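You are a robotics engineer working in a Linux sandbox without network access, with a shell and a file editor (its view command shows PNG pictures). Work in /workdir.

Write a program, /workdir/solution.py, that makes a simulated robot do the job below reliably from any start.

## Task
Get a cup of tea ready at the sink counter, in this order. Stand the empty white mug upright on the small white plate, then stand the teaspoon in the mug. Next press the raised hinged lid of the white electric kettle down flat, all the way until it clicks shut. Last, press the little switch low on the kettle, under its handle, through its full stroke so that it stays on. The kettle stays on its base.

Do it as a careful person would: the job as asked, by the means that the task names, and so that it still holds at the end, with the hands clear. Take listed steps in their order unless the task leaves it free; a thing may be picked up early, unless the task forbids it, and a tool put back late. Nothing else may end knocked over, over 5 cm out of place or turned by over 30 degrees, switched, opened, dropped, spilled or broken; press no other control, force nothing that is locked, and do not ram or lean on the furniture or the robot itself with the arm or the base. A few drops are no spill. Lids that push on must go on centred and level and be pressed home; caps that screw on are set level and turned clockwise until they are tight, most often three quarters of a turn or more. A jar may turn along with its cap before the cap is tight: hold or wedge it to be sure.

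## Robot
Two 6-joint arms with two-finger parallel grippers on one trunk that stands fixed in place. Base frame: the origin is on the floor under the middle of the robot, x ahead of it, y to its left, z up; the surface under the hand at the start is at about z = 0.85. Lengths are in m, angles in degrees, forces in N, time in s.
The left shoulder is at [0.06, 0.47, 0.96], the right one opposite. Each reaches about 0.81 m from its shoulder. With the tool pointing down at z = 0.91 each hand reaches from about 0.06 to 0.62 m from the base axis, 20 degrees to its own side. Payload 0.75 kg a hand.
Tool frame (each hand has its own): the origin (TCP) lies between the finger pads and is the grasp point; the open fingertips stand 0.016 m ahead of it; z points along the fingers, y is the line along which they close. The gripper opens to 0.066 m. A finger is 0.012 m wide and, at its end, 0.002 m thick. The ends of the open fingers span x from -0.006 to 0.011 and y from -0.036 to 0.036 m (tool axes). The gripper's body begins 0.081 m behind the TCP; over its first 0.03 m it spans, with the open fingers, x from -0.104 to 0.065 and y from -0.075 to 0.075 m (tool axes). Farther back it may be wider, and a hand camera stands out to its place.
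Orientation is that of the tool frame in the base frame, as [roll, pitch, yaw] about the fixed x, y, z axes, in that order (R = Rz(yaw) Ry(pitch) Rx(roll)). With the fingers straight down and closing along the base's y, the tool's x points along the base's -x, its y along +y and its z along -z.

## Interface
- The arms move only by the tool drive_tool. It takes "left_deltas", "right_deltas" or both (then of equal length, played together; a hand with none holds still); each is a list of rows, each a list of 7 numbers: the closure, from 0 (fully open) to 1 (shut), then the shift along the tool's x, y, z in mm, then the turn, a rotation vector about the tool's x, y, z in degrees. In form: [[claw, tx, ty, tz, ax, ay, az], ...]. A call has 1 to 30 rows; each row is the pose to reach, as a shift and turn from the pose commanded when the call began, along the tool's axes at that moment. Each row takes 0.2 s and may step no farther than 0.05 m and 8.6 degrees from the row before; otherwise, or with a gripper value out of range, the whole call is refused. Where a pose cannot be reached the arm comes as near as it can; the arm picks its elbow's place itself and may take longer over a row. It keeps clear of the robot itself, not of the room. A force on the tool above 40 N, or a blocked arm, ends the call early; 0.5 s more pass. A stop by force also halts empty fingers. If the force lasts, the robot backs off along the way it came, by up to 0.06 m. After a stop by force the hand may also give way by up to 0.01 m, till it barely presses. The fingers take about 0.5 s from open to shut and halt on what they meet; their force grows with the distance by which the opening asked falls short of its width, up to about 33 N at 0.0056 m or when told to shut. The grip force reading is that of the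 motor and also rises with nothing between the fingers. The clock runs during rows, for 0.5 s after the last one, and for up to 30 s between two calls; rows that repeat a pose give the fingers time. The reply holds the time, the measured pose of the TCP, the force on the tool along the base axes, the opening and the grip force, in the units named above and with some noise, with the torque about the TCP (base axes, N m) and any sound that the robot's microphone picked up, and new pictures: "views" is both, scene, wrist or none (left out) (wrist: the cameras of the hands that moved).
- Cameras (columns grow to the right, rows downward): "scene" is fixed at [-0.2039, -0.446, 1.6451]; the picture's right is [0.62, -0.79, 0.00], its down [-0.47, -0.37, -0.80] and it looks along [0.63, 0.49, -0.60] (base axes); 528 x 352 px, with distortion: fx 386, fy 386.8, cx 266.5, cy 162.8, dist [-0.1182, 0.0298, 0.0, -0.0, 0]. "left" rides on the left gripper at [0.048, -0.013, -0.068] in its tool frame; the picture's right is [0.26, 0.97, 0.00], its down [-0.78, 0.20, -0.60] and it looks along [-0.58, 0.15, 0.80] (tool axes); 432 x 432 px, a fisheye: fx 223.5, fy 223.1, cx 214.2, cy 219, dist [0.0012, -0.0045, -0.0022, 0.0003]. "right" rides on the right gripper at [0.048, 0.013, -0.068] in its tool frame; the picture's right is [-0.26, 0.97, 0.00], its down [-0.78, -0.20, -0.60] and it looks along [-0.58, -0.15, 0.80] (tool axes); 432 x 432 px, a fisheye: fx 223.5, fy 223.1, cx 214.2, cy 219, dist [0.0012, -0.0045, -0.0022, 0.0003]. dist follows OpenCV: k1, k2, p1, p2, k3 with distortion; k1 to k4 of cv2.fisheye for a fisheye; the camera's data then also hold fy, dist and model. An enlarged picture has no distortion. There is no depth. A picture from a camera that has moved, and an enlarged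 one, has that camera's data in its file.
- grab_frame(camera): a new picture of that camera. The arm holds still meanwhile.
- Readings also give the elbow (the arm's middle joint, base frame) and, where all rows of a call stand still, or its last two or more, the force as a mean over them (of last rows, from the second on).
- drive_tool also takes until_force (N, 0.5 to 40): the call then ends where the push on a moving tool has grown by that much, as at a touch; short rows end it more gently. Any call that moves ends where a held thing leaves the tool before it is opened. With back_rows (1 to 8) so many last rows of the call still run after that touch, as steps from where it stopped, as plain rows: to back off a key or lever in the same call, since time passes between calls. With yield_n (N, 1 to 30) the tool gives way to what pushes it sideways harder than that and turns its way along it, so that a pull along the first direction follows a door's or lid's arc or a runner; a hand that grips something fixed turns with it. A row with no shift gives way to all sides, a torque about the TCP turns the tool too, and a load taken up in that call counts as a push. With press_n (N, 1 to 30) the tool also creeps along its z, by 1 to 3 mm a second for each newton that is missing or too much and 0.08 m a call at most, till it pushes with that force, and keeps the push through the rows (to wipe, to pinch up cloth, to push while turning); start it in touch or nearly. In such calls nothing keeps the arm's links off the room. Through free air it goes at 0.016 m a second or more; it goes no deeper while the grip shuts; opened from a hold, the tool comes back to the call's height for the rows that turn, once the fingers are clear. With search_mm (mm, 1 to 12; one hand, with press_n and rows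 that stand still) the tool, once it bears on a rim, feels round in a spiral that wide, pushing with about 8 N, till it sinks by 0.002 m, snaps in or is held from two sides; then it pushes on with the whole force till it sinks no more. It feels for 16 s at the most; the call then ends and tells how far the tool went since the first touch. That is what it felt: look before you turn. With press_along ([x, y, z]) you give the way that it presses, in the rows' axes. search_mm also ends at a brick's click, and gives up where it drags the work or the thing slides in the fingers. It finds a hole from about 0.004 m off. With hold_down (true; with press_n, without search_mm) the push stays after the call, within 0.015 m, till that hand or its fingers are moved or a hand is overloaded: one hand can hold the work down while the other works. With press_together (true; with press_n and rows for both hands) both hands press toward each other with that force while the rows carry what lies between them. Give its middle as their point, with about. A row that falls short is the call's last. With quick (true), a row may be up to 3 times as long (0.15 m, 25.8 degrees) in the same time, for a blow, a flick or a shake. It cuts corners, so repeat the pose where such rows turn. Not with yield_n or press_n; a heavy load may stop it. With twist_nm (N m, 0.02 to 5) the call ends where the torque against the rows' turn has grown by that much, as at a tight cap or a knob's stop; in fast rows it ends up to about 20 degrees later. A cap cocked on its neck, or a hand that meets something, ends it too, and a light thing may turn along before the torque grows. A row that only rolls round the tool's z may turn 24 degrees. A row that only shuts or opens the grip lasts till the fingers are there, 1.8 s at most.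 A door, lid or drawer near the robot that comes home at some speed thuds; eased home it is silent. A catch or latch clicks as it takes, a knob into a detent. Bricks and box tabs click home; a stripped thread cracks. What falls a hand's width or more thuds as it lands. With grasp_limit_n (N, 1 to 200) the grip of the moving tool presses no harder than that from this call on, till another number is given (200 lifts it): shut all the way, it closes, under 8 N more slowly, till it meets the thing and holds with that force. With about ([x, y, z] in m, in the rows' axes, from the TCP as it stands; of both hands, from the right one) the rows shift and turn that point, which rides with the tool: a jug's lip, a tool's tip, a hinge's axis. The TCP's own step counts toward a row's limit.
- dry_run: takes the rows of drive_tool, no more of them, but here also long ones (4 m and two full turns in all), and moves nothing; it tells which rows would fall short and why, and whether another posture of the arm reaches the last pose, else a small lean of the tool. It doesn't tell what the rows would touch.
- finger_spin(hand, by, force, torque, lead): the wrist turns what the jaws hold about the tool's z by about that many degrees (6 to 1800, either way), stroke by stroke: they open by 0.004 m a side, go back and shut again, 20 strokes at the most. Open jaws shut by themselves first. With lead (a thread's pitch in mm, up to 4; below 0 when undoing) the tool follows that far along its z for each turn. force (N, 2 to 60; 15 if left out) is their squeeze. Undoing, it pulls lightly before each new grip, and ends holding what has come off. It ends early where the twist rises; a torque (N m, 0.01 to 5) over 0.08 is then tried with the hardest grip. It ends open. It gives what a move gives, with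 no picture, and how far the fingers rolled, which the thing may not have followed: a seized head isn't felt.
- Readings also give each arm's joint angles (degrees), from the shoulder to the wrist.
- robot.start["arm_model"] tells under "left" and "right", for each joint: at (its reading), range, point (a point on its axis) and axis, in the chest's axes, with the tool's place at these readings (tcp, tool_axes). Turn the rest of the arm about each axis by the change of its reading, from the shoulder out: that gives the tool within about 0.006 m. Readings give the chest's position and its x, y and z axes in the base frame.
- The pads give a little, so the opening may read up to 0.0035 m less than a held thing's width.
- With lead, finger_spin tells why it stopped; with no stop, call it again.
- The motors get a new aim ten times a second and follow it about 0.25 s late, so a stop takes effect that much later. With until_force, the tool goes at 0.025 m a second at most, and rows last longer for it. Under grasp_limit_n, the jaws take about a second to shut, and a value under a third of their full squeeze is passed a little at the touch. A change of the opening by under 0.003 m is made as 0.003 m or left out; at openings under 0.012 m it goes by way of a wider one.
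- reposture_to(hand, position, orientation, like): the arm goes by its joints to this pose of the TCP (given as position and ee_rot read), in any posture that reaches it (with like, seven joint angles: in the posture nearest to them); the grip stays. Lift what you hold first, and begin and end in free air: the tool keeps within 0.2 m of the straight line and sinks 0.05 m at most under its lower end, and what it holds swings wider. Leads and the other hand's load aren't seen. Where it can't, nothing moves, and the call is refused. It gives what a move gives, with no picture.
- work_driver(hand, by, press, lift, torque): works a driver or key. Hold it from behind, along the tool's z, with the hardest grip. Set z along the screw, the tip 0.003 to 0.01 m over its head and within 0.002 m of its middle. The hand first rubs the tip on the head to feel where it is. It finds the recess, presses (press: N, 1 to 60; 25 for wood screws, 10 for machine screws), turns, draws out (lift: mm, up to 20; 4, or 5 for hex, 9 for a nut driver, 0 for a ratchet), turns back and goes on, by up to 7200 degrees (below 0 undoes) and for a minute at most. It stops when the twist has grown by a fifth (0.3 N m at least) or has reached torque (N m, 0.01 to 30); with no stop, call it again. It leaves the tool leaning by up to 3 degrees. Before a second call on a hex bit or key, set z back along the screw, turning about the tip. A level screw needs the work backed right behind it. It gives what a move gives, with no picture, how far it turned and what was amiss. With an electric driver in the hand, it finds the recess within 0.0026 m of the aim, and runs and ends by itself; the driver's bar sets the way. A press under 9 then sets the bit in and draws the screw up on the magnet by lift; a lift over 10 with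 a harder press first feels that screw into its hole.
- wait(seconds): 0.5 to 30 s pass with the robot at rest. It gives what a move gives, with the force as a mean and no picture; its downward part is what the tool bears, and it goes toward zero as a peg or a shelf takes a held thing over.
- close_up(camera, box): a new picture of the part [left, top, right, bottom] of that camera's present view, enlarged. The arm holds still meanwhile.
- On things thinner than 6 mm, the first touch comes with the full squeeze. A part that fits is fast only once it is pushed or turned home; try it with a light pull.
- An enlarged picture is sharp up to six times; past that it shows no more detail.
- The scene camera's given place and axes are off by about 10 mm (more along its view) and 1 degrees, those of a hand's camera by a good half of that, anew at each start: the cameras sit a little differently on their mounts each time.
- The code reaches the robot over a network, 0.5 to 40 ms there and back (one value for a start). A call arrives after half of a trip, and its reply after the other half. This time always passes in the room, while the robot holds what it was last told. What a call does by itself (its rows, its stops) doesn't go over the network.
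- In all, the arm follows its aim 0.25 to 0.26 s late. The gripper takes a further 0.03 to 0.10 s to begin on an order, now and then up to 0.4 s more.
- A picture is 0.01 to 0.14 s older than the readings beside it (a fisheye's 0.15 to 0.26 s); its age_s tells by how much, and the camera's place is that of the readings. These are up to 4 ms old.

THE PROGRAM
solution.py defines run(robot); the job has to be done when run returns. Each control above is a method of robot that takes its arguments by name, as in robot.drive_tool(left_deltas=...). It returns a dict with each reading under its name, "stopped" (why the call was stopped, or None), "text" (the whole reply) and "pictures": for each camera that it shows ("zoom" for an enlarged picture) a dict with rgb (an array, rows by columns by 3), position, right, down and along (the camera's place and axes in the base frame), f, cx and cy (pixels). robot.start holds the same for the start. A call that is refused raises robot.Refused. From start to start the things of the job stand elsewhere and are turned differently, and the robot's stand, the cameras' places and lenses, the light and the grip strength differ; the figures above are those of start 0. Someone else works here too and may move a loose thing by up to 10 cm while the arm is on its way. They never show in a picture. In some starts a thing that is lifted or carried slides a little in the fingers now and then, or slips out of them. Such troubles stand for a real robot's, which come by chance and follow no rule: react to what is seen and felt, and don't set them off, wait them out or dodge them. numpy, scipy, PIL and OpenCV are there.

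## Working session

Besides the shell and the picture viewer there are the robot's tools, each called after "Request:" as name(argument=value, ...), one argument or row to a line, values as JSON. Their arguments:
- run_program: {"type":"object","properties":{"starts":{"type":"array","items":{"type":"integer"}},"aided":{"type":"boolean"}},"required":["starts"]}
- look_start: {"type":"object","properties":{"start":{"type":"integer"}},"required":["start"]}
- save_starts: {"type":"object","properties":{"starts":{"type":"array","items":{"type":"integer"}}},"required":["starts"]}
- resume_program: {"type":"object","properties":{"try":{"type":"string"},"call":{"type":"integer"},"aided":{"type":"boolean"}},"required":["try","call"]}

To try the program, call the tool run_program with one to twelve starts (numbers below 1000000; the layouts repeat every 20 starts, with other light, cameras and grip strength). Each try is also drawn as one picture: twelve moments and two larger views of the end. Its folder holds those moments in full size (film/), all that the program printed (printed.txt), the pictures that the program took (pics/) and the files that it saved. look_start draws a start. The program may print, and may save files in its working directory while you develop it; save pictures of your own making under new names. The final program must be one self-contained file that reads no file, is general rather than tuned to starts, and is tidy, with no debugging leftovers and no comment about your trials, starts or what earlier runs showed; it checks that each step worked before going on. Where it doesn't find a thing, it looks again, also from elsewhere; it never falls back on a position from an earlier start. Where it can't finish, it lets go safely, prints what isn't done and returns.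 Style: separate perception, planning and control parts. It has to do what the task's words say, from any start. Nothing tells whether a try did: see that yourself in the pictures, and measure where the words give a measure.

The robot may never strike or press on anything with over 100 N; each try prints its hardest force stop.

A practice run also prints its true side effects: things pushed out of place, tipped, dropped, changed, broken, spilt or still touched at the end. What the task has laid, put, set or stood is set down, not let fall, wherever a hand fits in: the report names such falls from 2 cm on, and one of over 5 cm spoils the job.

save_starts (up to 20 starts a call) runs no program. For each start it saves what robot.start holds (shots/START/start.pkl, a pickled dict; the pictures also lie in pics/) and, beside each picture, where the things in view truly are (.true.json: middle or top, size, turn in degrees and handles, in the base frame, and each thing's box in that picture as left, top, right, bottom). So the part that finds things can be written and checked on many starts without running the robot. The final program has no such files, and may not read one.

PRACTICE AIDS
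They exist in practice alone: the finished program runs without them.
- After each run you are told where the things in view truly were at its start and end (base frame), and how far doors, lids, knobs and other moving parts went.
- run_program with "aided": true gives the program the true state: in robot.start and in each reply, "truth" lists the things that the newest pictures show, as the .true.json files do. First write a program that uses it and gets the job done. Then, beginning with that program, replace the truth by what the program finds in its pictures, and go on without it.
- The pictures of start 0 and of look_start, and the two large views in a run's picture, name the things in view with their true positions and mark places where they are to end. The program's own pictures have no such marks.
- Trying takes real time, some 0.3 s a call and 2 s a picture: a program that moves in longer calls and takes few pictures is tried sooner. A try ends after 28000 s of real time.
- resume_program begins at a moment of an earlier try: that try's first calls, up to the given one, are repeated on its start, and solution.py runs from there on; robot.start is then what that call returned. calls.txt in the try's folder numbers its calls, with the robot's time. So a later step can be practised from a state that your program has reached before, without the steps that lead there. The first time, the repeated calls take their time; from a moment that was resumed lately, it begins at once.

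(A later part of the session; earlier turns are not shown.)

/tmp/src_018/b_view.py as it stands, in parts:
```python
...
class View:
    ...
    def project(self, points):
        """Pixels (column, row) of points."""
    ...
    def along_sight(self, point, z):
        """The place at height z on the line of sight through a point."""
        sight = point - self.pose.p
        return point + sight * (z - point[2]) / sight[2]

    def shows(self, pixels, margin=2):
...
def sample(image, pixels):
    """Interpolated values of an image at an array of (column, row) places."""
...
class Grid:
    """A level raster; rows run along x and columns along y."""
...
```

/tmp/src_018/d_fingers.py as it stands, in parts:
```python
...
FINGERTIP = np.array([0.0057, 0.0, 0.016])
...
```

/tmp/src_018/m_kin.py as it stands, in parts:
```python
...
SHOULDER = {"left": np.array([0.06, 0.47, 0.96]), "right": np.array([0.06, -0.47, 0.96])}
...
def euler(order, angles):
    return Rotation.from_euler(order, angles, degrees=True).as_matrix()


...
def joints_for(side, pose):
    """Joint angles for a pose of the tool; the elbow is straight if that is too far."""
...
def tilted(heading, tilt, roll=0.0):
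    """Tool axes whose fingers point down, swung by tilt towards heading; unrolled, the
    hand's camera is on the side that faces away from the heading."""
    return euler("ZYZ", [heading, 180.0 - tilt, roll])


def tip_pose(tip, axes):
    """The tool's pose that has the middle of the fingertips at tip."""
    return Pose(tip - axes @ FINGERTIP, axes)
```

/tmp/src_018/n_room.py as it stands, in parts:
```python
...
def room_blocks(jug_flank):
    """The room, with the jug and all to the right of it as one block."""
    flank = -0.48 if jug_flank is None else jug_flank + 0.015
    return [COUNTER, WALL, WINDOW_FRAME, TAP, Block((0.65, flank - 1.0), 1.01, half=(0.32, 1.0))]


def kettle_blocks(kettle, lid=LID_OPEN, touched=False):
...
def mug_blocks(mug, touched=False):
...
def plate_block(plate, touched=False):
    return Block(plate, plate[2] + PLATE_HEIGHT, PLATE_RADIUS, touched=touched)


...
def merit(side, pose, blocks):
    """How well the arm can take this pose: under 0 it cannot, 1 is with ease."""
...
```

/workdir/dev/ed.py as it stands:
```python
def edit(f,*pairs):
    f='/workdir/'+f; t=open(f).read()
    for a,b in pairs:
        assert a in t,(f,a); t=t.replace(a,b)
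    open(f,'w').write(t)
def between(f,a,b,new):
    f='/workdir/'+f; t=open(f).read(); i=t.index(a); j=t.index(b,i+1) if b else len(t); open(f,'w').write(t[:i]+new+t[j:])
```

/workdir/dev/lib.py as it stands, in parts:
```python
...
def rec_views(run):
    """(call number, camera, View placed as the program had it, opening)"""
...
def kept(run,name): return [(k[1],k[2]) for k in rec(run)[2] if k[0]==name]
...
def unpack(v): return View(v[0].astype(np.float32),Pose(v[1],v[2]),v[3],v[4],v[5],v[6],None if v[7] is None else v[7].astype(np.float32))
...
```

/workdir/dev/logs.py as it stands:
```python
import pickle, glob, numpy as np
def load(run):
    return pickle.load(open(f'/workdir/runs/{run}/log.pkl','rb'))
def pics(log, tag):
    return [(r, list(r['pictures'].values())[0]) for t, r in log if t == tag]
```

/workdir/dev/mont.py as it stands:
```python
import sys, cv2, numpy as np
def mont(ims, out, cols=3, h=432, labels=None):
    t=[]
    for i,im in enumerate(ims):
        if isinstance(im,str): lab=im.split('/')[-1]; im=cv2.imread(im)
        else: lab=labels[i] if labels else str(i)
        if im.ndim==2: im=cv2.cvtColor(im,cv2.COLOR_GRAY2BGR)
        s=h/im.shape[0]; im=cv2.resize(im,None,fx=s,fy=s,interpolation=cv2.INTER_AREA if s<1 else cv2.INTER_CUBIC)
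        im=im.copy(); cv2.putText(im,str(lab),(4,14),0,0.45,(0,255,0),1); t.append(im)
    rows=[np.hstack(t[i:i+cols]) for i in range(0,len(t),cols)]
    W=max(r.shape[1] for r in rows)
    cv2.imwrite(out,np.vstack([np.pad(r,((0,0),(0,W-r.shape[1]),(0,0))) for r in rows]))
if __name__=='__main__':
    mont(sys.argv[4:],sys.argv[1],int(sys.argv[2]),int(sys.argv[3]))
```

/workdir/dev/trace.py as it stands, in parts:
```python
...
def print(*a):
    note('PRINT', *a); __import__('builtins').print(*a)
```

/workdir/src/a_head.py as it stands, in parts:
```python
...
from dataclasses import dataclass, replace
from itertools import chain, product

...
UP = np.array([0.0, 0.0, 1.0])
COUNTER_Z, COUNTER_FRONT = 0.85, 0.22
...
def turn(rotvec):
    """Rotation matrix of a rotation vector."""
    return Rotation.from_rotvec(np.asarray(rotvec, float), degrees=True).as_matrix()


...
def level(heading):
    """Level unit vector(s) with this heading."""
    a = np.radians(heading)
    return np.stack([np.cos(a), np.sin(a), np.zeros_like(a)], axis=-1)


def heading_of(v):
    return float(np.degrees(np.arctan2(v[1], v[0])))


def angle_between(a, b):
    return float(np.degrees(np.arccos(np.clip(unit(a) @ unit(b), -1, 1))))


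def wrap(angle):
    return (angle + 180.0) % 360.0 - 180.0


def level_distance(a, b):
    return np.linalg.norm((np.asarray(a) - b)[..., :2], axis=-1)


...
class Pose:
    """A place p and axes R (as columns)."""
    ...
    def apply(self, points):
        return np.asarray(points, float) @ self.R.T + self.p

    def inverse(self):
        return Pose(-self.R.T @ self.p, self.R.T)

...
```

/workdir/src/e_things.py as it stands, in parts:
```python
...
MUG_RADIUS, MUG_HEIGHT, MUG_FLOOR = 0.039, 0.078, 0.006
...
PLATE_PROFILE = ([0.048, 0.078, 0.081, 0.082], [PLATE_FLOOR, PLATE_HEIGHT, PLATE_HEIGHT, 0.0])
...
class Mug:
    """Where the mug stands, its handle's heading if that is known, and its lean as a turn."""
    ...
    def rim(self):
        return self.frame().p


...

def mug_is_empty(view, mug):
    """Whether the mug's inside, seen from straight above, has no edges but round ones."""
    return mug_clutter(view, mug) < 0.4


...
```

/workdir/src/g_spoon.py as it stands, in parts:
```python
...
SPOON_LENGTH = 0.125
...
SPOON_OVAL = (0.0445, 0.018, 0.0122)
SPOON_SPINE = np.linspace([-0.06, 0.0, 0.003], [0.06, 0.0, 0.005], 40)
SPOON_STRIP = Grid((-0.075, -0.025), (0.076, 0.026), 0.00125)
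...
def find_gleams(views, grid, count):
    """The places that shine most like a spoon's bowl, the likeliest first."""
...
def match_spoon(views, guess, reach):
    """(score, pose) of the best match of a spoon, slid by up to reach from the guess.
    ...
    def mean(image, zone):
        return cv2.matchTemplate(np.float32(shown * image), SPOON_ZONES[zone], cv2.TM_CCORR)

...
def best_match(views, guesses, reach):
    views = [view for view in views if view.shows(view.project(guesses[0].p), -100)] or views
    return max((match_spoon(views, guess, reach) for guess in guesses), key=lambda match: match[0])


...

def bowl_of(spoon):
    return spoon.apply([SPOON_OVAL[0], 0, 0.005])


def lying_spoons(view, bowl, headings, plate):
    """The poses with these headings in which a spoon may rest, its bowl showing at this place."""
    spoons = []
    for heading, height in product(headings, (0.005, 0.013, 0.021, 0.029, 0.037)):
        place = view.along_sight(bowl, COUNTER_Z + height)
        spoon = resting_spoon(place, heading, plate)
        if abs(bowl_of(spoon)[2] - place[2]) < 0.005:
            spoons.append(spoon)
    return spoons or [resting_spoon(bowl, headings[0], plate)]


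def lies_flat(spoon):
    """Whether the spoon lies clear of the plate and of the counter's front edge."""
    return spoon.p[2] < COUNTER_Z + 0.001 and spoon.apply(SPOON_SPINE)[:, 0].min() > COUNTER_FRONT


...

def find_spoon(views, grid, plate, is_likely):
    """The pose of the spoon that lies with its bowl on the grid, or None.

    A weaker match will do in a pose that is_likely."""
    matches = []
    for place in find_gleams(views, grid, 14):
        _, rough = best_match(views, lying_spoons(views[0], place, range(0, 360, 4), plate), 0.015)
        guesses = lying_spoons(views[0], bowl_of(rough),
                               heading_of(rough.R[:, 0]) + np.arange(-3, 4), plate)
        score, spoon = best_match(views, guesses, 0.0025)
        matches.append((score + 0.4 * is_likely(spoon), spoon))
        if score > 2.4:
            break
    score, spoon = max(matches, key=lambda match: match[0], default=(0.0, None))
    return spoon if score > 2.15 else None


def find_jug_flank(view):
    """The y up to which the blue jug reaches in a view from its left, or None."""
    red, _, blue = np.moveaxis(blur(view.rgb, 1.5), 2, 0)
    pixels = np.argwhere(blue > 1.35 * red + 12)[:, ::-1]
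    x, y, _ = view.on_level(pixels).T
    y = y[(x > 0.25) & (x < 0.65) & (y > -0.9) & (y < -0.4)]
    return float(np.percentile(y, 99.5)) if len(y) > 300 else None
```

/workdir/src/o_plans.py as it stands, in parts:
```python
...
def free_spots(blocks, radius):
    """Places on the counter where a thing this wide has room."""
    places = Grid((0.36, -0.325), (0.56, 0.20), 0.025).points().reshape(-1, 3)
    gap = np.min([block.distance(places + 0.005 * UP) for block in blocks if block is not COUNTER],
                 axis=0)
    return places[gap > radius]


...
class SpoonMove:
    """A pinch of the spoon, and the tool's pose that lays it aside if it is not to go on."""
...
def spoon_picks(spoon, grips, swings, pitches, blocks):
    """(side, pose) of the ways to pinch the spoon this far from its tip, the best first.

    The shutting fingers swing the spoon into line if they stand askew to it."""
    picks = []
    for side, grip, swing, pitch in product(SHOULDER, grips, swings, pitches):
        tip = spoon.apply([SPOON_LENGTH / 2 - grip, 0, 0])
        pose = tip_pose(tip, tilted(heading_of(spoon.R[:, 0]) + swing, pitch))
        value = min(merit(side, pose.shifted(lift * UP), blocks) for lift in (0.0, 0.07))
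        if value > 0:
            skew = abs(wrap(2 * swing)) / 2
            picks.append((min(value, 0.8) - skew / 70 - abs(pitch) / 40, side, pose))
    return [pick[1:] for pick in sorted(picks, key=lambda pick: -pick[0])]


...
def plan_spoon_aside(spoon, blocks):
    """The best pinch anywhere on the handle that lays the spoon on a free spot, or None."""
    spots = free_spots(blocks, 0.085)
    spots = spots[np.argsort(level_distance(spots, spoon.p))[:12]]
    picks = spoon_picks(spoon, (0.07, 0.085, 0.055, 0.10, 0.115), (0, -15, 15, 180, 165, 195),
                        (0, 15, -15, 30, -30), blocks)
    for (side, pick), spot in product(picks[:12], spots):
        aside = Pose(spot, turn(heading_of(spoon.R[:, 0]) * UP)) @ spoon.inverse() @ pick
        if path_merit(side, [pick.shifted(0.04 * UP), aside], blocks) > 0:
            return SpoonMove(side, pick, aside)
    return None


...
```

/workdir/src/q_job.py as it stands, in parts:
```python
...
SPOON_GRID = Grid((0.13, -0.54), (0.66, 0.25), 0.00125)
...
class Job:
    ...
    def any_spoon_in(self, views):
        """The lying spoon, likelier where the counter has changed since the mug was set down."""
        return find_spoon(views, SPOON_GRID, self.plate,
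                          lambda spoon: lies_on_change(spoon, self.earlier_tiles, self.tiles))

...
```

View /workdir/view/a.png

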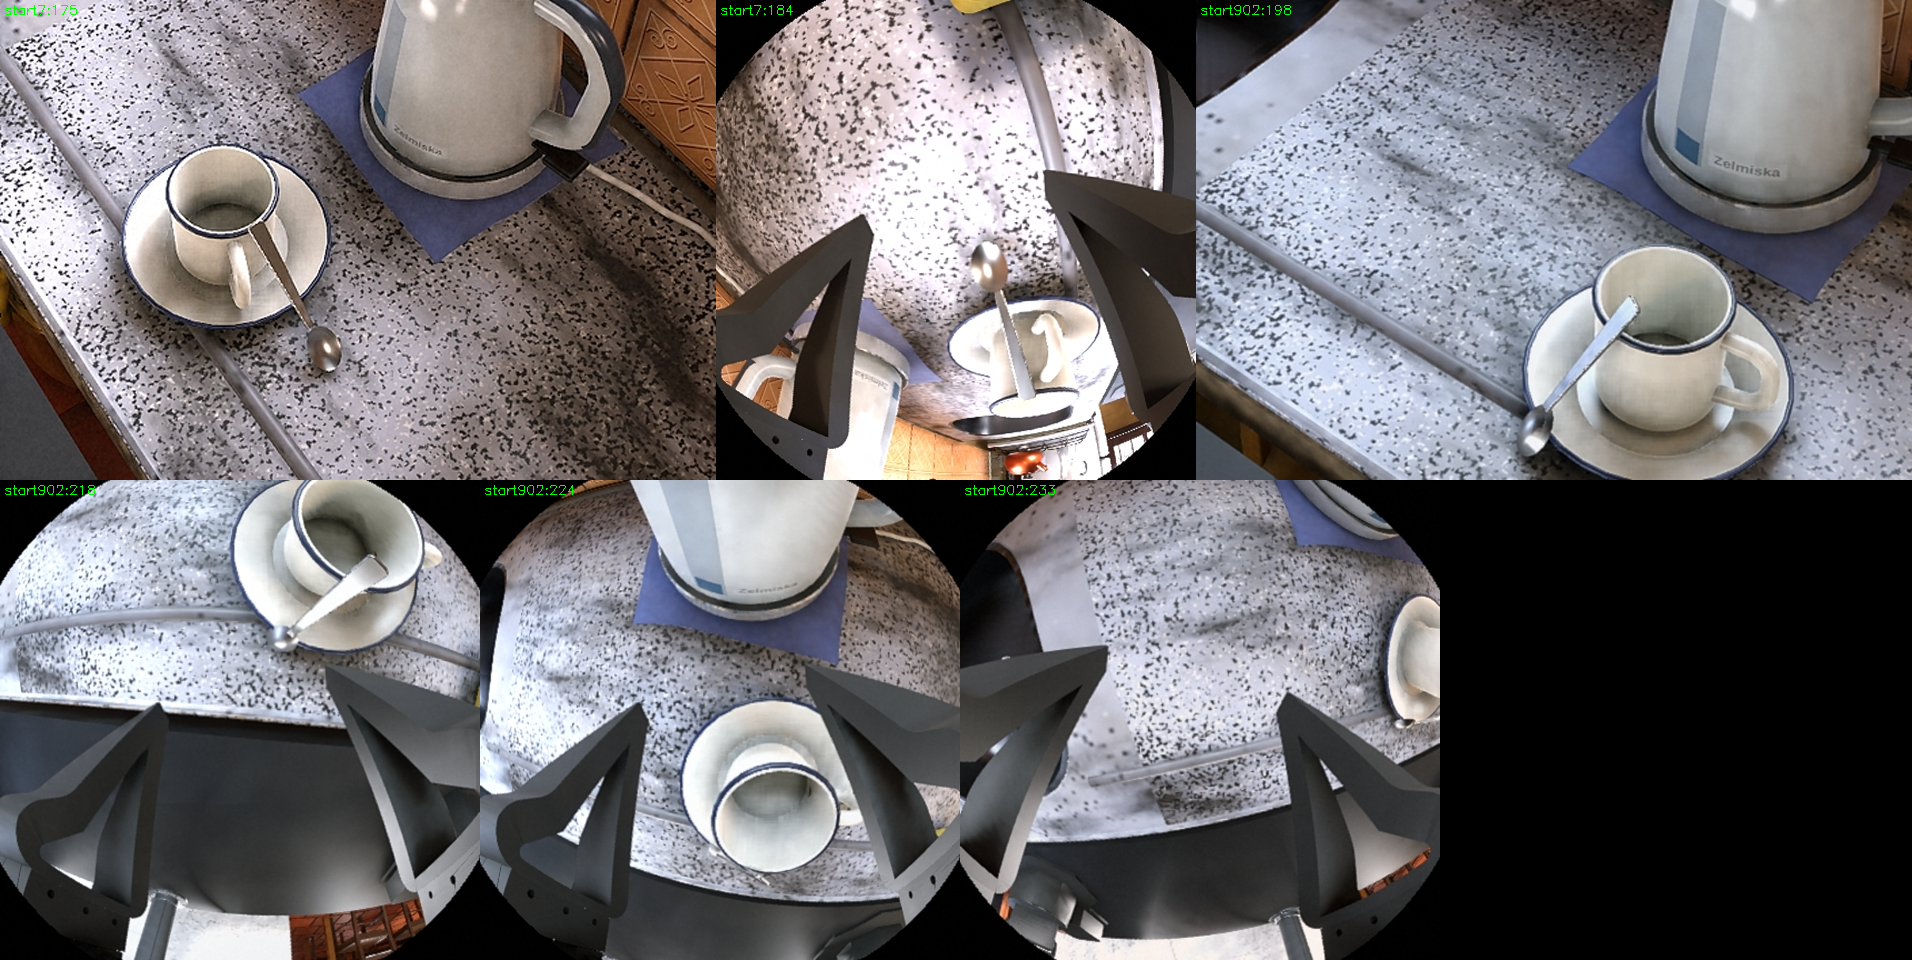

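```bash
cd /workdir && rm -rf /tmp/src_024 && cp -r src /tmp/src_024 && cat dev/ed.py && cat src/n_room.py src/m_kin.py && sed -n '/^def rectify/,/^class Outline/p' src/b_view.py | head -70
```

```text
def edit(f,*pairs):
    f='/workdir/'+f; t=open(f).read()
    for a,b in pairs:
        assert a in t,(f,a); t=t.replace(a,b)
    open(f,'w').write(t)
def between(f,a,b,new):
    f='/workdir/'+f; t=open(f).read(); i=t.index(a); j=t.index(b,i+1) if b else len(t); open(f,'w').write(t[:i]+new+t[j:])
# ======================================================================================
# Planning: keeping clear of things
# ======================================================================================


@dataclass(frozen=True)
class Block:
    """An upright obstacle: a box, widened by radius. The fingers may meet a touched one."""
    middle: tuple
    top: float
    radius: float = 0.0
    half: tuple = (0.0, 0.0)
    bottom: float = 0.0
    touched: bool = False

    def distance(self, points):
        off = np.abs(points[:, :2] - np.asarray(self.middle)[:2]) - self.half
        beside = (np.linalg.norm(np.maximum(off, 0), axis=1) + np.minimum(off.max(axis=1), 0)
                  - self.radius)
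        above = np.maximum(points[:, 2] - self.top, self.bottom - points[:, 2])
        return (np.hypot(np.maximum(beside, 0), np.maximum(above, 0))
                + np.minimum(np.maximum(beside, above), 0))


COUNTER = Block((0.6, 0.0), COUNTER_Z, half=(0.38, 2.0), touched=True)
WALL = Block((1.195, 0.0), 3.0, half=(0.5, 2.0))
WINDOW_FRAME = Block((1.155, 0.0), 3.0, half=(0.5, 2.0), bottom=1.12)
TAP = Block((0.7, 0.5), 1.22, half=(0.2, 0.12), bottom=0.98)

HAND_BALLS = np.array([[0, -0.055, -0.098, 0.028], [0, 0, -0.098, 0.030], [0, 0.055, -0.098, 0.028],
                       [0.048, 0, -0.082, 0.024], [-0.085, 0, -0.108, 0.034],
                       [-0.045, 0, -0.135, 0.026], [0, 0, -0.145, 0.040], [0, 0, -0.195, 0.045]])
FINGER_BALLS = np.array([[0.0057, 0.001, 0.011, 0.005], [0.004, 0.006, -0.008, 0.011],
                         [0.002, 0.014, -0.034, 0.019], [0.0, 0.016, -0.060, 0.026]])


def room_blocks(jug_flank):
    """The room, with the jug and all to the right of it as one block."""
    flank = -0.48 if jug_flank is None else jug_flank + 0.015
    return [COUNTER, WALL, WINDOW_FRAME, TAP, Block((0.65, flank - 1.0), 1.01, half=(0.32, 1.0))]


def kettle_blocks(kettle, lid=LID_OPEN, touched=False):
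    blocks = [Block(kettle.p, COUNTER_Z + 0.12, KETTLE_BASE_RADIUS - 0.004),
              Block(kettle.p, COUNTER_Z + 0.22, 0.070),
              Block(kettle.apply([0.105, 0, 0]), COUNTER_Z + 0.205, 0.026),
              Block(kettle.apply([-0.075, 0, 0]), COUNTER_Z + 0.225, 0.016, bottom=COUNTER_Z + 0.17),
              Block(kettle.apply([-0.012, 0, 0]), COUNTER_Z + 0.243, 0.014)]
    if lid > 15:
        blocks.append(Block(kettle.apply([0.05, 0, 0]), COUNTER_Z + 0.312, 0.052,
                            bottom=COUNTER_Z + 0.21))
    return [replace(block, touched=touched) for block in blocks]


def mug_blocks(mug, touched=False):
    top = mug.rim[2]
    if mug.handle is None:
        handle = Block(mug.rim, top - 0.006, 0.078, touched=touched)
    else:
        handle = Block(mug.rim + 0.06 * level(mug.handle), top - 0.006, 0.018, touched=touched)
    return [Block(mug.rim, top, MUG_RADIUS + 0.002, touched=touched), handle]


def standing_spoon_block(mug):
    return Block(mug.rim, mug.rim[2] + 0.045, MUG_RADIUS + 0.022)


def plate_block(plate, touched=False):
    return Block(plate, plate[2] + PLATE_HEIGHT, PLATE_RADIUS, touched=touched)


def spoon_balls(spoon):
    return np.column_stack([spoon.apply([[x, 0, 0.003] for x in (-0.05, -0.015, 0.02, 0.046)]),
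                            [0.016, 0.016, 0.016, 0.018]])


def spoon_blocks(spoon):
    return [Block(ball[:2], ball[2] + 0.012, ball[3]) for ball in spoon_balls(spoon)]


def clearance(side, q, blocks, opening=0.035, load=()):
    """The least gap between the blocks and the arm at joint angles q, with a load of balls."""
    elbow, wrist, tool = arm_frames(side, q)
    fingers = FINGER_BALLS + [0, opening / 2, 0, 0]
    balls = np.vstack([fingers, fingers * [1, -1, 1, 1], HAND_BALLS, *load])
    middles = np.vstack([tool.apply(balls[:, :3]), np.linspace(wrist, elbow, 7)[1:]])
    radii = np.r_[balls[:, 3], np.full(6, 0.04)]
    return min((block.distance(middles) - radii)[2 * len(fingers) * block.touched:].min()
               for block in blocks)


def merit(side, pose, blocks):
    """How well the arm can take this pose: under 0 it cannot, 1 is with ease."""
    q = joints_for(side, pose)
    room = joint_room(q) / 15
    if room < 0:
        return room
    return min(room, (clearance(side, q, blocks) - 0.004) / 0.025, 1.0)


def path_merit(side, poses, blocks):
    """The merit of a path's worst pose; under 0 if the arm would have to flip on it."""
    steps = np.abs(np.diff([joints_for(side, pose) for pose in poses], axis=0))
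    return -1.0 if steps.max() > 45 else min(merit(side, pose, blocks) for pose in poses)


def route_clearance(side, route, blocks, *hand):
    return min(clearance(side, q, blocks, *hand) for a, b in zip(route, route[1:])
               for q in np.linspace(a, b, max(14, int(np.abs(b - a).max() / 8))))


def plan_route(side, start, goal, blocks, *hand):
    """Joint angles to swing through from start to goal, the goal included, or None."""
    def lifted(q, shift):
        pose = tool_pose(side, q)
        back = unit((SHOULDER[side] - pose.p) * [1, 1, 0])
        moved = joints_for(side, pose.shifted(shift[0] * back + shift[1] * UP))
        return moved if np.abs(moved - q).max() < 90 and joint_room(moved) > -5 else q

    def gap(route):
        return route_clearance(side, [start] + route, blocks, *hand)

    wanted = min(0.03, 0.9 * clearance(side, start, blocks, *hand),
                 0.9 * clearance(side, goal, blocks, *hand))
    routes = [[goal]]
    for shift in ((0.04, 0.03), (0.05, 0.09), (0.12, 0.06), (0.12, 0.15)):
        first, last = lifted(start, shift), lifted(goal, shift)
        routes += [[last, goal], [first, goal], [first, last, goal]]
    routes.append([first, np.r_[first[0], HOME[1:]], np.r_[last[0], HOME[1:]], last, goal])
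    for route in routes:
        if gap(route) >= wanted - 0.001:
            return route
    best = max(routes, key=gap)
    return best if gap(best) > min(0.008, wanted - 0.005) else None


# ======================================================================================
# Planning: the arm's kinematics
# ======================================================================================

SHOULDER = {"left": np.array([0.06, 0.47, 0.96]), "right": np.array([0.06, -0.47, 0.96])}
UPPER_ARM = np.array([0.06, 0.0, 0.30])
FOREARM, WRIST_TO_TCP = 0.30, 0.20
JOINT_LOW = np.array([-170.0, -100.0, 28.0, -168.0, 15.0, -170.0])
JOINT_HIGH = np.array([170.0, 66.0, 170.0, 168.0, 122.0, 170.0])
HOME = np.array([0.0, -19.0, 90.0, 0.0, 108.0, 0.0])
OUTWARD = {"left": 1, "right": -1}


def euler(order, angles):
    return Rotation.from_euler(order, angles, degrees=True).as_matrix()


def arm_frames(side, q):
    """The elbow, the wrist and the tool's pose at joint angles q."""
    elbow = SHOULDER[side] + euler("ZY", q[:2]) @ UPPER_ARM
    forearm = euler("ZY", [q[0], q[1] + q[2]])
    wrist = elbow + FOREARM * forearm[:, 2]
    axes = forearm @ euler("ZYZ", q[3:])
    return elbow, wrist, Pose(wrist + WRIST_TO_TCP * axes[:, 2], axes)


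def tool_pose(side, q):
    return arm_frames(side, q)[2]


def joints_for(side, pose):
    """Joint angles for a pose of the tool; the elbow is straight if that is too far."""
    wrist = pose.p - WRIST_TO_TCP * pose.R[:, 2] - SHOULDER[side]
    upper = np.linalg.norm(UPPER_ARM)
    crank = np.arctan2(UPPER_ARM[0], UPPER_ARM[2])
    bend = np.arccos(np.clip((wrist @ wrist - upper**2 - FOREARM**2) / (2 * upper * FOREARM), -1, 1))
    lean = (np.arctan2(np.hypot(wrist[0], wrist[1]), wrist[2])
            - np.arctan2(FOREARM * np.sin(bend), upper + FOREARM * np.cos(bend)))
    q = [heading_of(wrist), np.degrees(lean - crank), np.degrees(bend + crank)]
    m = euler("ZY", [q[0], q[1] + q[2]]).T @ pose.R
    return np.r_[q, np.degrees([np.arctan2(m[1, 2], m[0, 2]), np.arccos(np.clip(m[2, 2], -1, 1)),
                                np.arctan2(m[2, 1], -m[2, 0])])]


def joint_room(q):
    """Degrees left to the nearest limit of a joint."""
    return float(np.minimum(q - JOINT_LOW, JOINT_HIGH - q).min())


def tilted(heading, tilt, roll=0.0):
    """Tool axes whose fingers point down, swung by tilt towards heading; unrolled, the
    hand's camera is on the side that faces away from the heading."""
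    return euler("ZYZ", [heading, 180.0 - tilt, roll])


def tip_pose(tip, axes):
    """The tool's pose that has the middle of the fingertips at tip."""
    return Pose(tip - axes @ FINGERTIP, axes)


def rectify(views, points):
    """The colours that the views show at these points, and the mask of those shown."""
    total = np.zeros(points.shape, np.float32)
    weights = np.zeros(points.shape[:-1], np.float32)
    for view in views:
        pixels = view.project(points)
        inset = np.minimum(pixels, view.size - pixels).min(axis=-1)
        weight = view.shows(pixels) * np.clip(inset, 1, 30).astype(np.float32)
        total += weight[..., None] * sample(view.rgb, pixels)
        weights += weight
    return total / np.maximum(weights, 1e-6)[..., None], weights > 0


@dataclass(frozen=True)
class Outline:
```

```bash
cd /workdir && python - <<'E'
exec(open('dev/ed.py').read())
between('src/e_things.py','def mug_is_empty',None,'''def rim_is_crossed(view, mug):
    """Whether one thing, such as a spoon's handle, hides the blue line of the mug's rim."""
    around = level(np.arange(0, 360, 2))
    points = mug.rim + np.arange(0.034, 0.0475, 0.0005)[:, None, None] * around
    red, _, blue = np.moveaxis(sample(np.log(view.rgb + 15), view.project(points)), 2, 0)
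    white = ndimage.uniform_filter1d(2 * red - blue, 5, axis=1, mode="wrap")
    line = (ndimage.grey_closing(white, size=(15, 1)) - white)[7:-7].max(axis=0)
    hidden = around[line < 0.2 * np.median(line)]
    return len(hidden) > 0 and np.linalg.norm(hidden.mean(axis=0)) > 0.9


''')
edit('src/g_spoon.py',
('''def lying_spoons(view, bowl, headings, plate):''','''def lying_spoons(plate, view, bowl, headings):'''),
('''def lies_flat(spoon):''','''def leaning_spoons(plate, mug, view, bowl, headings):
    """Likewise, the poses in which it may stand on its tip and lean on the mug from outside."""
    spoons = []
    for heading, pitch, height in product(headings, range(26, 72, 3), (0.013, 0.020, 0.027)):
        axes = euler("ZY", [heading, pitch])
        spoon = Pose(view.along_sight(bowl, COUNTER_Z + height) - axes @ SPOON_BOWL, axes)
        spine = spoon.apply(SPOON_SPINE)
        ground = COUNTER_Z + np.interp(level_distance(spine[-1], plate), *PLATE_PROFILE)
        gap = np.maximum(level_distance(spine, mug.foot) - MUG_RADIUS, spine[:, 2] - mug.rim[2])
        if -0.001 < gap.min() < 0.006 and abs(spine[-1, 2] - ground - 0.002) < 0.004:
            spoons.append(spoon)
    return spoons


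def lies_flat(spoon):'''),
('''def bowl_of(spoon):
    return spoon.apply([SPOON_OVAL[0], 0, 0.005])


''',''),
('abs(bowl_of(spoon)[2] - place[2])','abs(spoon.apply(SPOON_BOWL)[2] - place[2])'),
('SPOON_SPINE = ','SPOON_BOWL = np.array([SPOON_OVAL[0], 0.0, 0.005])\nSPOON_SPINE = '),
('''    views = [view for view in views if view.shows(view.project(guesses[0].p), -100)] or views
    return max((match_spoon(views, guess, reach) for guess in guesses), key=lambda match: match[0])''',
'''    views = [view for view in views if view.shows(view.project(guesses[0].p), -100)] or views
    return max((match_spoon(views, guess, reach) for guess in guesses), key=lambda match: match[0])'''),
)
between('src/g_spoon.py','def find_spoon','def find_jug','''def find_spoon(views, grid, poses_at, is_likely=lambda spoon: False):
    """The pose of the spoon that has its bowl on the grid, or None.

    poses_at gives the poses that come into question; a weaker match will do if one is_likely."""
    matches = []
    for place in find_gleams(views, grid, 14):
        guesses = poses_at(views[0], place, range(0, 360, 4))
        if not guesses:
            continue
        _, rough = best_match(views, guesses, 0.015)
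        headings = heading_of(rough.R[:, 0]) + np.arange(-3, 4)
        guesses = poses_at(views[0], rough.apply(SPOON_BOWL), headings)
        score, spoon = best_match(views, guesses or [rough], 0.0025)
        matches.append((score + 0.4 * is_likely(spoon), spoon))
        if score > 2.4:
            break
    score, spoon = max(matches, key=lambda match: match[0], default=(0.0, None))
    return spoon if score > 2.15 else None


''')
edit('src/a_head.py',('from itertools import','from functools import partial\nfrom itertools import'))
edit('src/q_job.py',('find_spoon(views, SPOON_GRID, self.plate,','find_spoon(views, SPOON_GRID, partial(lying_spoons, self.plate),'))
E
cat > dev/t86.py <<'E'
exec(open('/workdir/dev/lib.py').read())
S=[];bm=best_match
def best_match(v,g,r):
    o=bm(v,g,r)
    if r<0.01: S.append(round(o[0],2))
    return o
def go(tag,views,plate,mug):
    del S[:]; t=time.time(); sp=find_spoon(views,Grid.around(mug.foot,0.17,0.00125),partial(leaning_spoons,plate,mug))
    print(tag,sorted(S)[::-1][:3],sp and ((1000*sp.p).round(),round(heading_of(sp.R[:,0])),round(angle_between(sp.R[:,2],UP))),'%.1fs'%(time.time()-t),flush=True); return sp
if sys.argv[1]=='pos':
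  for run,tiles,hands in (('023_start7',(174,175,176),(184,188,192)),('023_start902',(197,198,199),(213,218,224))):
    V={i:v for i,c,v,o in rec_views(run)}; plate,foot=[k for c,k in kept(run,'tiles') if c==tiles[-1]][0]; mug=Mug(foot)
    sp=go(run+' tiles',[V[i] for i in tiles],plate,mug)
    for i in hands: go(i,[V[i]],plate,mug)
    pickle.dump((sp and (sp.p,sp.R),plate,foot),open(f'/tmp/lean_{run}.pkl','wb'))
else:
  for run,c,k,v,foot,out in pickle.load(open('dev/inmug.pkl','rb')):
    if k=='look': go((run,c,out),[unpack(v)],np.r_[foot[:2],COUNTER_Z],Mug(foot))
E
python dev/t86.py pos; python dev/t86.py neg
```

```text
023_start7 tiles [2.86, 1.33] (array([ 356., -105.,  888.]), -88, 41) 1.9s
184 [1.99, 1.53, 1.42] None 4.4s
188 [2.15, 1.73, 1.71] (array([ 356., -103.,  888.]), -88, 41) 7.9s
192 [2.13, 1.71, 1.23] None 6.0s
023_start902 tiles [2.08, 1.27, 1.24] None 10.5s
213 [1.5, 1.34, 1.22] None 12.9s
218 [2.23, 1.36, 1.29] (array([ 301., -169.,  897.]), 145, 59) 11.4s
224 [1.35] None 1.0s
('018_start902', 160, True) [1.18, 1.13, 1.13] None 6.2s
('018_start916', 105, True) [1.45, 1.38, 1.32] None 10.0s
('018_start916', 408, True) [1.48, 1.45, 1.38] None 11.9s
('018_start928', 102, True) [1.19] None 1.9s
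('019_start14', 104, False) [1.14, 1.1] None 5.0s
('019_start14', 209, True) [1.44, 1.42, 1.28] None 6.9s
('019_start14', 286, True) [1.52, 1.42, 1.35] None 6.1s
('019_start17', 163, False) [1.36, 1.31, 1.19] None 3.5s
('019_start17', 273, True) [1.54, 1.53, 1.26] None 5.8s
('019_start17', 352, True) [1.64, 1.46, 1.36] None 12.4s
('019_start902', 201, False) [1.21, 1.17, 1.13] None 2.8s
('019_start902', 310, True) [1.23, 1.14] None 2.4s
('019_start902', 382, True) [1.4, 1.25] None 2.6s
('019_start916', 104, False) [1.49, 1.45, 1.25] None 9.6s
('019_start916', 204, True) [1.43, 1.4, 1.4] None 12.7s
('019_start916', 266, True) [1.4, 1.32, 1.22] None 7.6s
('019_start928', 98, False) [1.15] None 1.9s
('019_start928', 205, True) [1.32, 1.3, 0.96] None 4.6s
('019_start928', 270, True) [1.31, 1.25, 1.21] None 5.0s
('019_start950', 206, False) [1.86, 1.35, 1.2] None 8.6s
('019_start950', 315, True) [1.72, 1.5, 1.43] None 6.0s
('019_start950', 382, True) [1.73, 1.42, 1.3] None 4.7s
('022_start7', 102, False) [1.28, 1.1] None 2.3s
('022_start902', 188, False) [1.23, 1.15] None 1.8s
('022_start916', 106, False) [1.44, 1.14, 1.11] None 11.0s
('023_start7', 94, False) [0.91] None 1.4s
('023_start902', 158, False) [1.26, 1.25, 1.18] None 8.8s
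('023_start916', 106, False) [1.41, 1.34, 1.18] None 10.7s
('024_start101', 151, True) [1.53, 1.39, 1.31] None 15.5s
('024_start101', 218, True) [1.68, 1.32, 1.31] None 12.0s
('024_start102', 210, True) [1.48, 1.48, 1.2] None 11.5s
('024_start102', 270, True) [1.47, 1.31, 1.21] None 10.9s
('024_start103', 145, True) [1.56, 1.46, 1.35] None 8.6s
('024_start103', 215, True) [1.66, 1.47, 1.43] None 8.4s
('024_start104', 141, True) [1.47, 1.42, 1.29] None 12.1s
('024_start104', 207, False) [1.53, 1.39, 1.31] None 11.4s
('024_start105', 153, True) [1.45, 1.23, 1.02] None 4.8s
('024_start105', 221, True) [1.46, 1.41, 1.21] None 7.2s
('024_start106', 144, True) [1.41, 1.4, 1.33] None 10.7s
('024_start106', 206, True) [1.43, 1.35, 1.34] None 12.3s
('024_start107', 140, True) [1.26, 1.15, 0.82] None 6.6s
('024_start107', 214, True) [1.31, 1.28, 0.72] None 6.2s
('024_start108', 162, True) [1.53, 1.32, 1.29] None 7.6s
('024_start108', 227, True) [1.35, 1.34, 1.21] None 5.7s
('024_start109', 138, True) [1.27, 1.24, 1.01] None 3.3s
('024_start109', 208, True) [1.35, 1.3, 1.15] None 3.6s
('024_start110', 214, True) [1.83, 1.26, 1.22] None 7.6s
('024_start110', 280, True) [1.76, 1.35, 1.31] None 8.0s
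```

```bash
cd /workdir && cat > dev/t87.py <<'E'
exec(open('/workdir/dev/lib.py').read())
def posed(c,h,p): return Pose(np.array(c)/1000,euler('ZY',[h,p]))
cases=[(posed([356,-105,888],-88,41),[.3503,-.0199,.85],250,(.5808,-.0267),-0.513),(posed([301,-169,897],145,59),[.355,-.184,.85],265,(.58,-.125),-.61)]
rng=np.random.default_rng(0)
for k in range(24):
    y=rng.uniform(-.18,.03); a=rng.uniform(-200,0); p=rng.uniform(38,66); plate=np.array([.355,y,.85])
    tip=plate+level(a)*(0.041+0.08/np.tan(np.radians(p))); R=euler('ZY',[a,p])
    cases.append((Pose(tip-R@[0.06,0,0.003],R),plate,float(rng.uniform(0,360)),(.58,-.075),-0.56))
for sp,plate,h,ket,jug in cases:
    plate=np.array(plate); mug=Mug(plate+[0,0,.006],h); K=Pose(np.r_[ket,.85],turn(-80*UP))
    def B(t): return room_blocks(jug)+kettle_blocks(K)+[plate_block(plate,'plate' in t)]+mug_blocks(mug,'mug' in t)
    out=[]
    for t in ((),('plate',),('plate','mug')):
        t0=time.time(); m=plan_spoon_aside(sp,B(t))
        out.append(m and (m.side,round(62.5-1000*sp.inverse().apply(m.pick.apply(FINGERTIP))[0]),round(angle_between(m.pick.R[:,2],-UP)),round(angle_between(m.aside.R[:,2],-UP))))
        if m: break
    print(round(heading_of(sp.R[:,0])),round(angle_between(sp.R[:,2],UP)),'handle rel',round(wrap(h-heading_of(sp.R[:,0]))),out,flush=True)
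E
python dev/t87.py
```

```text
-88 41 handle rel -22 [('right', 55, 0, 41)]
145 59 handle rel 120 [None, None, None]
-146 39 handle rel 152 [('right', 70, 0, 39)]
-17 55 handle rel -80 [None, None, None]
-13 61 handle rel 14 [None, None, None]
167 58 handle rel -103 [('left', 55, 15, 43)]
-92 46 handle rel -116 [('right', 70, 0, 46)]
-175 57 handle rel 48 [None, None, None]
-123 66 handle rel 116 [None, None, None]
-70 57 handle rel -150 [None, None, None]
-56 53 handle rel 167 [None, None, None]
-22 64 handle rel 151 [None, None, None]
-136 55 handle rel -103 [None, None, None]
-22 44 handle rel -114 [None, None, None]
-33 60 handle rel 120 [None, None, None]
172 47 handle rel -118 [('left', 70, 0, 47)]
-41 44 handle rel 59 [None, None, None]
-160 41 handle rel 9 [('right', 55, 0, 41)]
-66 44 handle rel 45 [('right', 55, 0, 44)]
-179 56 handle rel 153 [None, None, None]
-9 52 handle rel 162 [None, None, None]
-1 65 handle rel 167 [None, None, None]
-101 53 handle rel 23 [('right', 115, 15, 38)]
-53 58 handle rel 29 [None, None, None]
-54 64 handle rel 43 [None, None, None]
-27 65 handle rel 12 [None, None, None]
```

```bash
cd /workdir && python - <<'E'
exec(open('dev/ed.py').read())
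edit('src/o_plans.py',
('''    The shutting fingers swing the spoon into line if they stand askew to it."""
    picks = []
    for side, grip, swing, pitch in product(SHOULDER, grips, swings, pitches):
        tip = spoon.apply([SPOON_LENGTH / 2 - grip, 0, 0])
        pose = tip_pose(tip, tilted(heading_of(spoon.R[:, 0]) + swing, pitch))
''','''    The shutting fingers swing the spoon into line if they stand askew to it. They reach
    past a spoon that slopes."""
    picks, past = [], 0.006 * abs(spoon.R[2, 0])
    for side, grip, swing, pitch in product(SHOULDER, grips, swings, pitches):
        pose = spoon @ tip_pose([SPOON_LENGTH / 2 - grip, 0, -past], tilted(swing, pitch))
'''),
('(0, 15, -15, 30, -30), blocks)','(0, 15, -15, 30, -30, 45, -45), blocks)'))
E
python dev/t87.py
```

```text
-88 41 handle rel -22 [('right', 55, 26, 15)]
145 59 handle rel 120 [('left', 55, 44, 15)]
-146 39 handle rel 152 [None, None, None]
-17 55 handle rel -80 [None, None, None]
-13 61 handle rel 14 [None, None, None]
167 58 handle rel -103 [None, None, None]
-92 46 handle rel -116 [('right', 70, 31, 15)]
-175 57 handle rel 48 [None, None, None]
-123 66 handle rel 116 [None, None, None]
-70 57 handle rel -150 [None, None, None]
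-56 53 handle rel 167 [('right', 70, 68, 15)]
-22 64 handle rel 151 [None, None, None]
-136 55 handle rel -103 [None, None, ('right', 115, 40, 15)]
-22 44 handle rel -114 [None, None, None]
-33 60 handle rel 120 [None, None, None]
172 47 handle rel -118 [None, None, None]
-41 44 handle rel 59 [('right', 100, 44, 0)]
-160 41 handle rel 9 [None, None, None]
-66 44 handle rel 45 [('right', 70, 59, 15)]
-179 56 handle rel 153 [None, None, None]
-9 52 handle rel 162 [None, None, None]
-1 65 handle rel 167 [None, None, None]
-101 53 handle rel 23 [None, None, None]
-53 58 handle rel 29 [None, None, None]
-54 64 handle rel 43 [None, None, None]
-27 65 handle rel 12 [None, None, None]
```

```bash
cd /workdir && python - <<'E'
t=open('dev/t87.py').read()
t=t[:t.index('    out=[]')]+'''    out=[]
    for t in ((),('plate','mug')):
        P=spoon_picks(sp,(0.07, 0.085, 0.055, 0.10, 0.115), (0, -15, 15, 180, 165, 195),(0, 15, -15, 30, -30,45,-45,60,-60),B(t))
        out.append((len(P),[(s[0],round(62.5-1000*sp.inverse().apply(p.apply(FINGERTIP))[0]),round(angle_between(p.R[:,2],-UP))) for s,p in P[:2]]))
    print(round(heading_of(sp.R[:,0])),round(angle_between(sp.R[:,2],UP)),'y',plate[1].round(2),'h',round(wrap(h-heading_of(sp.R[:,0]))),len(free_spots(B(()),0.085)),out,flush=True)
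'''
open('dev/t88.py','w').write(t)
E
python dev/t88.py
```

```text
-88 41 y -0.02 h -22 78 [(26, [('r', 55, 41), ('r', 55, 41)]), (184, [('r', 70, 41), ('r', 70, 41)])]
145 59 y -0.18 h 120 74 [(59, [('l', 55, 59), ('r', 55, 59)]), (245, [('l', 70, 59), ('l', 85, 59)])]
-146 39 y -0.05 h 152 76 [(177, [('r', 85, 39), ('r', 85, 39)]), (216, [('r', 85, 39), ('r', 100, 39)])]
-17 55 y -0.01 h -80 74 [(1, [('r', 55, 15)]), (19, [('r', 85, 15), ('r', 100, 15)])]
-13 61 y -0.07 h 14 77 [(7, [('r', 115, 32), ('r', 115, 16)]), (25, [('r', 115, 32), ('r', 85, 20)])]
167 58 y 0.0 h -103 71 [(138, [('r', 55, 58), ('l', 55, 58)]), (349, [('l', 70, 58), ('l', 70, 58)])]
-92 46 y 0.0 h -116 71 [(96, [('r', 70, 46), ('r', 70, 46)]), (183, [('r', 70, 46), ('r', 70, 46)])]
-175 57 y -0.17 h 48 68 [(53, [('r', 55, 57), ('r', 55, 57)]), (196, [('r', 70, 57), ('r', 70, 57)])]
-123 66 y -0.05 h 116 76 [(14, [('r', 115, 36), ('r', 55, 36)]), (47, [('r', 115, 36), ('r', 100, 36)])]
-70 57 y -0.04 h -150 75 [(60, [('r', 55, 57), ('r', 70, 57)]), (172, [('r', 70, 57), ('r', 85, 57)])]
-56 53 y -0.15 h 167 71 [(72, [('r', 70, 53), ('r', 70, 53)]), (182, [('r', 70, 53), ('r', 85, 53)])]
-22 64 y -0.08 h 151 77 [(12, [('r', 115, 34), ('r', 115, 19)]), (39, [('r', 115, 36), ('r', 70, 19)])]
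-136 55 y -0.06 h -103 77 [(41, [('r', 85, 55), ('r', 55, 55)]), (129, [('r', 115, 40), ('r', 115, 40)])]
-22 44 y -0.1 h -114 76 [(29, [('r', 70, 14), ('r', 85, 14)]), (79, [('r', 115, 30), ('r', 85, 14)])]
-33 60 y -0.16 h 120 71 [(67, [('r', 55, 60), ('r', 70, 60)]), (162, [('r', 55, 60), ('r', 70, 60)])]
172 47 y 0.0 h -118 71 [(240, [('l', 70, 47), ('r', 70, 47)]), (394, [('l', 70, 47), ('l', 70, 47)])]
-41 44 y -0.09 h 59 76 [(59, [('r', 100, 44), ('r', 85, 44)]), (124, [('r', 115, 44), ('r', 115, 29)])]
-160 41 y -0.1 h 9 77 [(47, [('r', 55, 41), ('r', 55, 41)]), (228, [('r', 70, 41), ('r', 70, 41)])]
-66 44 y -0.12 h 45 76 [(75, [('r', 70, 44), ('r', 70, 44)]), (187, [('r', 70, 44), ('r', 70, 44)])]
-179 56 y -0.1 h 153 76 [(112, [('r', 55, 56), ('l', 55, 56)]), (250, [('r', 70, 56), ('r', 70, 56)])]
-9 52 y -0.09 h 162 77 [(5, [('r', 85, 22), ('r', 70, 7)]), (40, [('r', 115, 24), ('r', 100, 24)])]
-1 65 y -0.05 h 167 76 [(2, [('r', 115, 23), ('r', 115, 14)]), (13, [('r', 70, 14), ('r', 85, 14)])]
-101 53 y -0.02 h 23 74 [(0, []), (180, [('r', 70, 53), ('r', 85, 53)])]
-53 58 y -0.09 h 29 77 [(10, [('r', 115, 58), ('r', 115, 58)]), (175, [('r', 70, 58), ('r', 85, 58)])]
-54 64 y -0.16 h 43 71 [(35, [('r', 115, 64), ('r', 115, 64)]), (162, [('r', 70, 64), ('r', 85, 64)])]
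-27 65 y -0.18 h 12 68 [(30, [('r', 115, 65), ('r', 115, 65)]), (144, [('r', 55, 50), ('r', 70, 50)])]
```

```bash
cd /workdir && python - <<'E'
exec(open('dev/ed.py').read())
between('src/o_plans.py','    for (side, pick), spot in product(picks[:12], spots):','    return None\n\n\n@dataclass(frozen=True)\nclass Push','''    for side, pick in picks[:40]:
        def winding(pose):
            return np.abs(joints_for(side, pose) - joints_for(side, pick)).max()

        poses = [Pose(spot, turn((heading_of(spoon.R[:, 0]) + swing) * UP)) @ spoon.inverse() @ pick
                 for spot, swing in product(spots, (0, 40, -40))]
        poses = [pose for pose in poses if winding(pose) < 100 and merit(side, pose, blocks) > 0.2]
        if poses:
            return SpoonMove(side, pick, min(poses, key=winding))
''')
E
time python dev/t87.py
```

```text
-88 41 handle rel -22 [('right', 55, 41, 0)]
145 59 handle rel 120 [('left', 55, 59, 0)]
-146 39 handle rel 152 [('right', 85, 39, 0)]
-17 55 handle rel -80 [None, None, ('right', 100, 15, 45)]
-13 61 handle rel 14 [('right', 115, 32, 30)]
167 58 handle rel -103 [('right', 55, 58, 0)]
-92 46 handle rel -116 [('right', 70, 46, 0)]
-175 57 handle rel 48 [('right', 55, 57, 0)]
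-123 66 handle rel 116 [('right', 55, 36, 30)]
-70 57 handle rel -150 [('right', 55, 57, 0)]
-56 53 handle rel 167 [('right', 70, 53, 0)]
-22 64 handle rel 151 [('right', 115, 34, 30)]
-136 55 handle rel -103 [('right', 55, 25, 30)]
-22 44 handle rel -114 [('right', 70, 14, 30)]
-33 60 handle rel 120 [('right', 55, 60, 0)]
172 47 handle rel -118 [('left', 70, 47, 0)]
-41 44 handle rel 59 [('right', 100, 44, 0)]
-160 41 handle rel 9 [('right', 55, 41, 0)]
-66 44 handle rel 45 [('right', 70, 44, 0)]
-179 56 handle rel 153 [('right', 55, 56, 0)]
-9 52 handle rel 162 [('right', 85, 22, 30)]
-1 65 handle rel 167 [None, None, None]
-101 53 handle rel 23 [None, None, ('right', 70, 53, 0)]
-53 58 handle rel 29 [('right', 115, 58, 0)]
-54 64 handle rel 43 [('right', 115, 64, 0)]
-27 65 handle rel 12 [('right', 115, 65, 0)]
real	0m5.416s
user	0m5.579s
sys	0m0.032s
```

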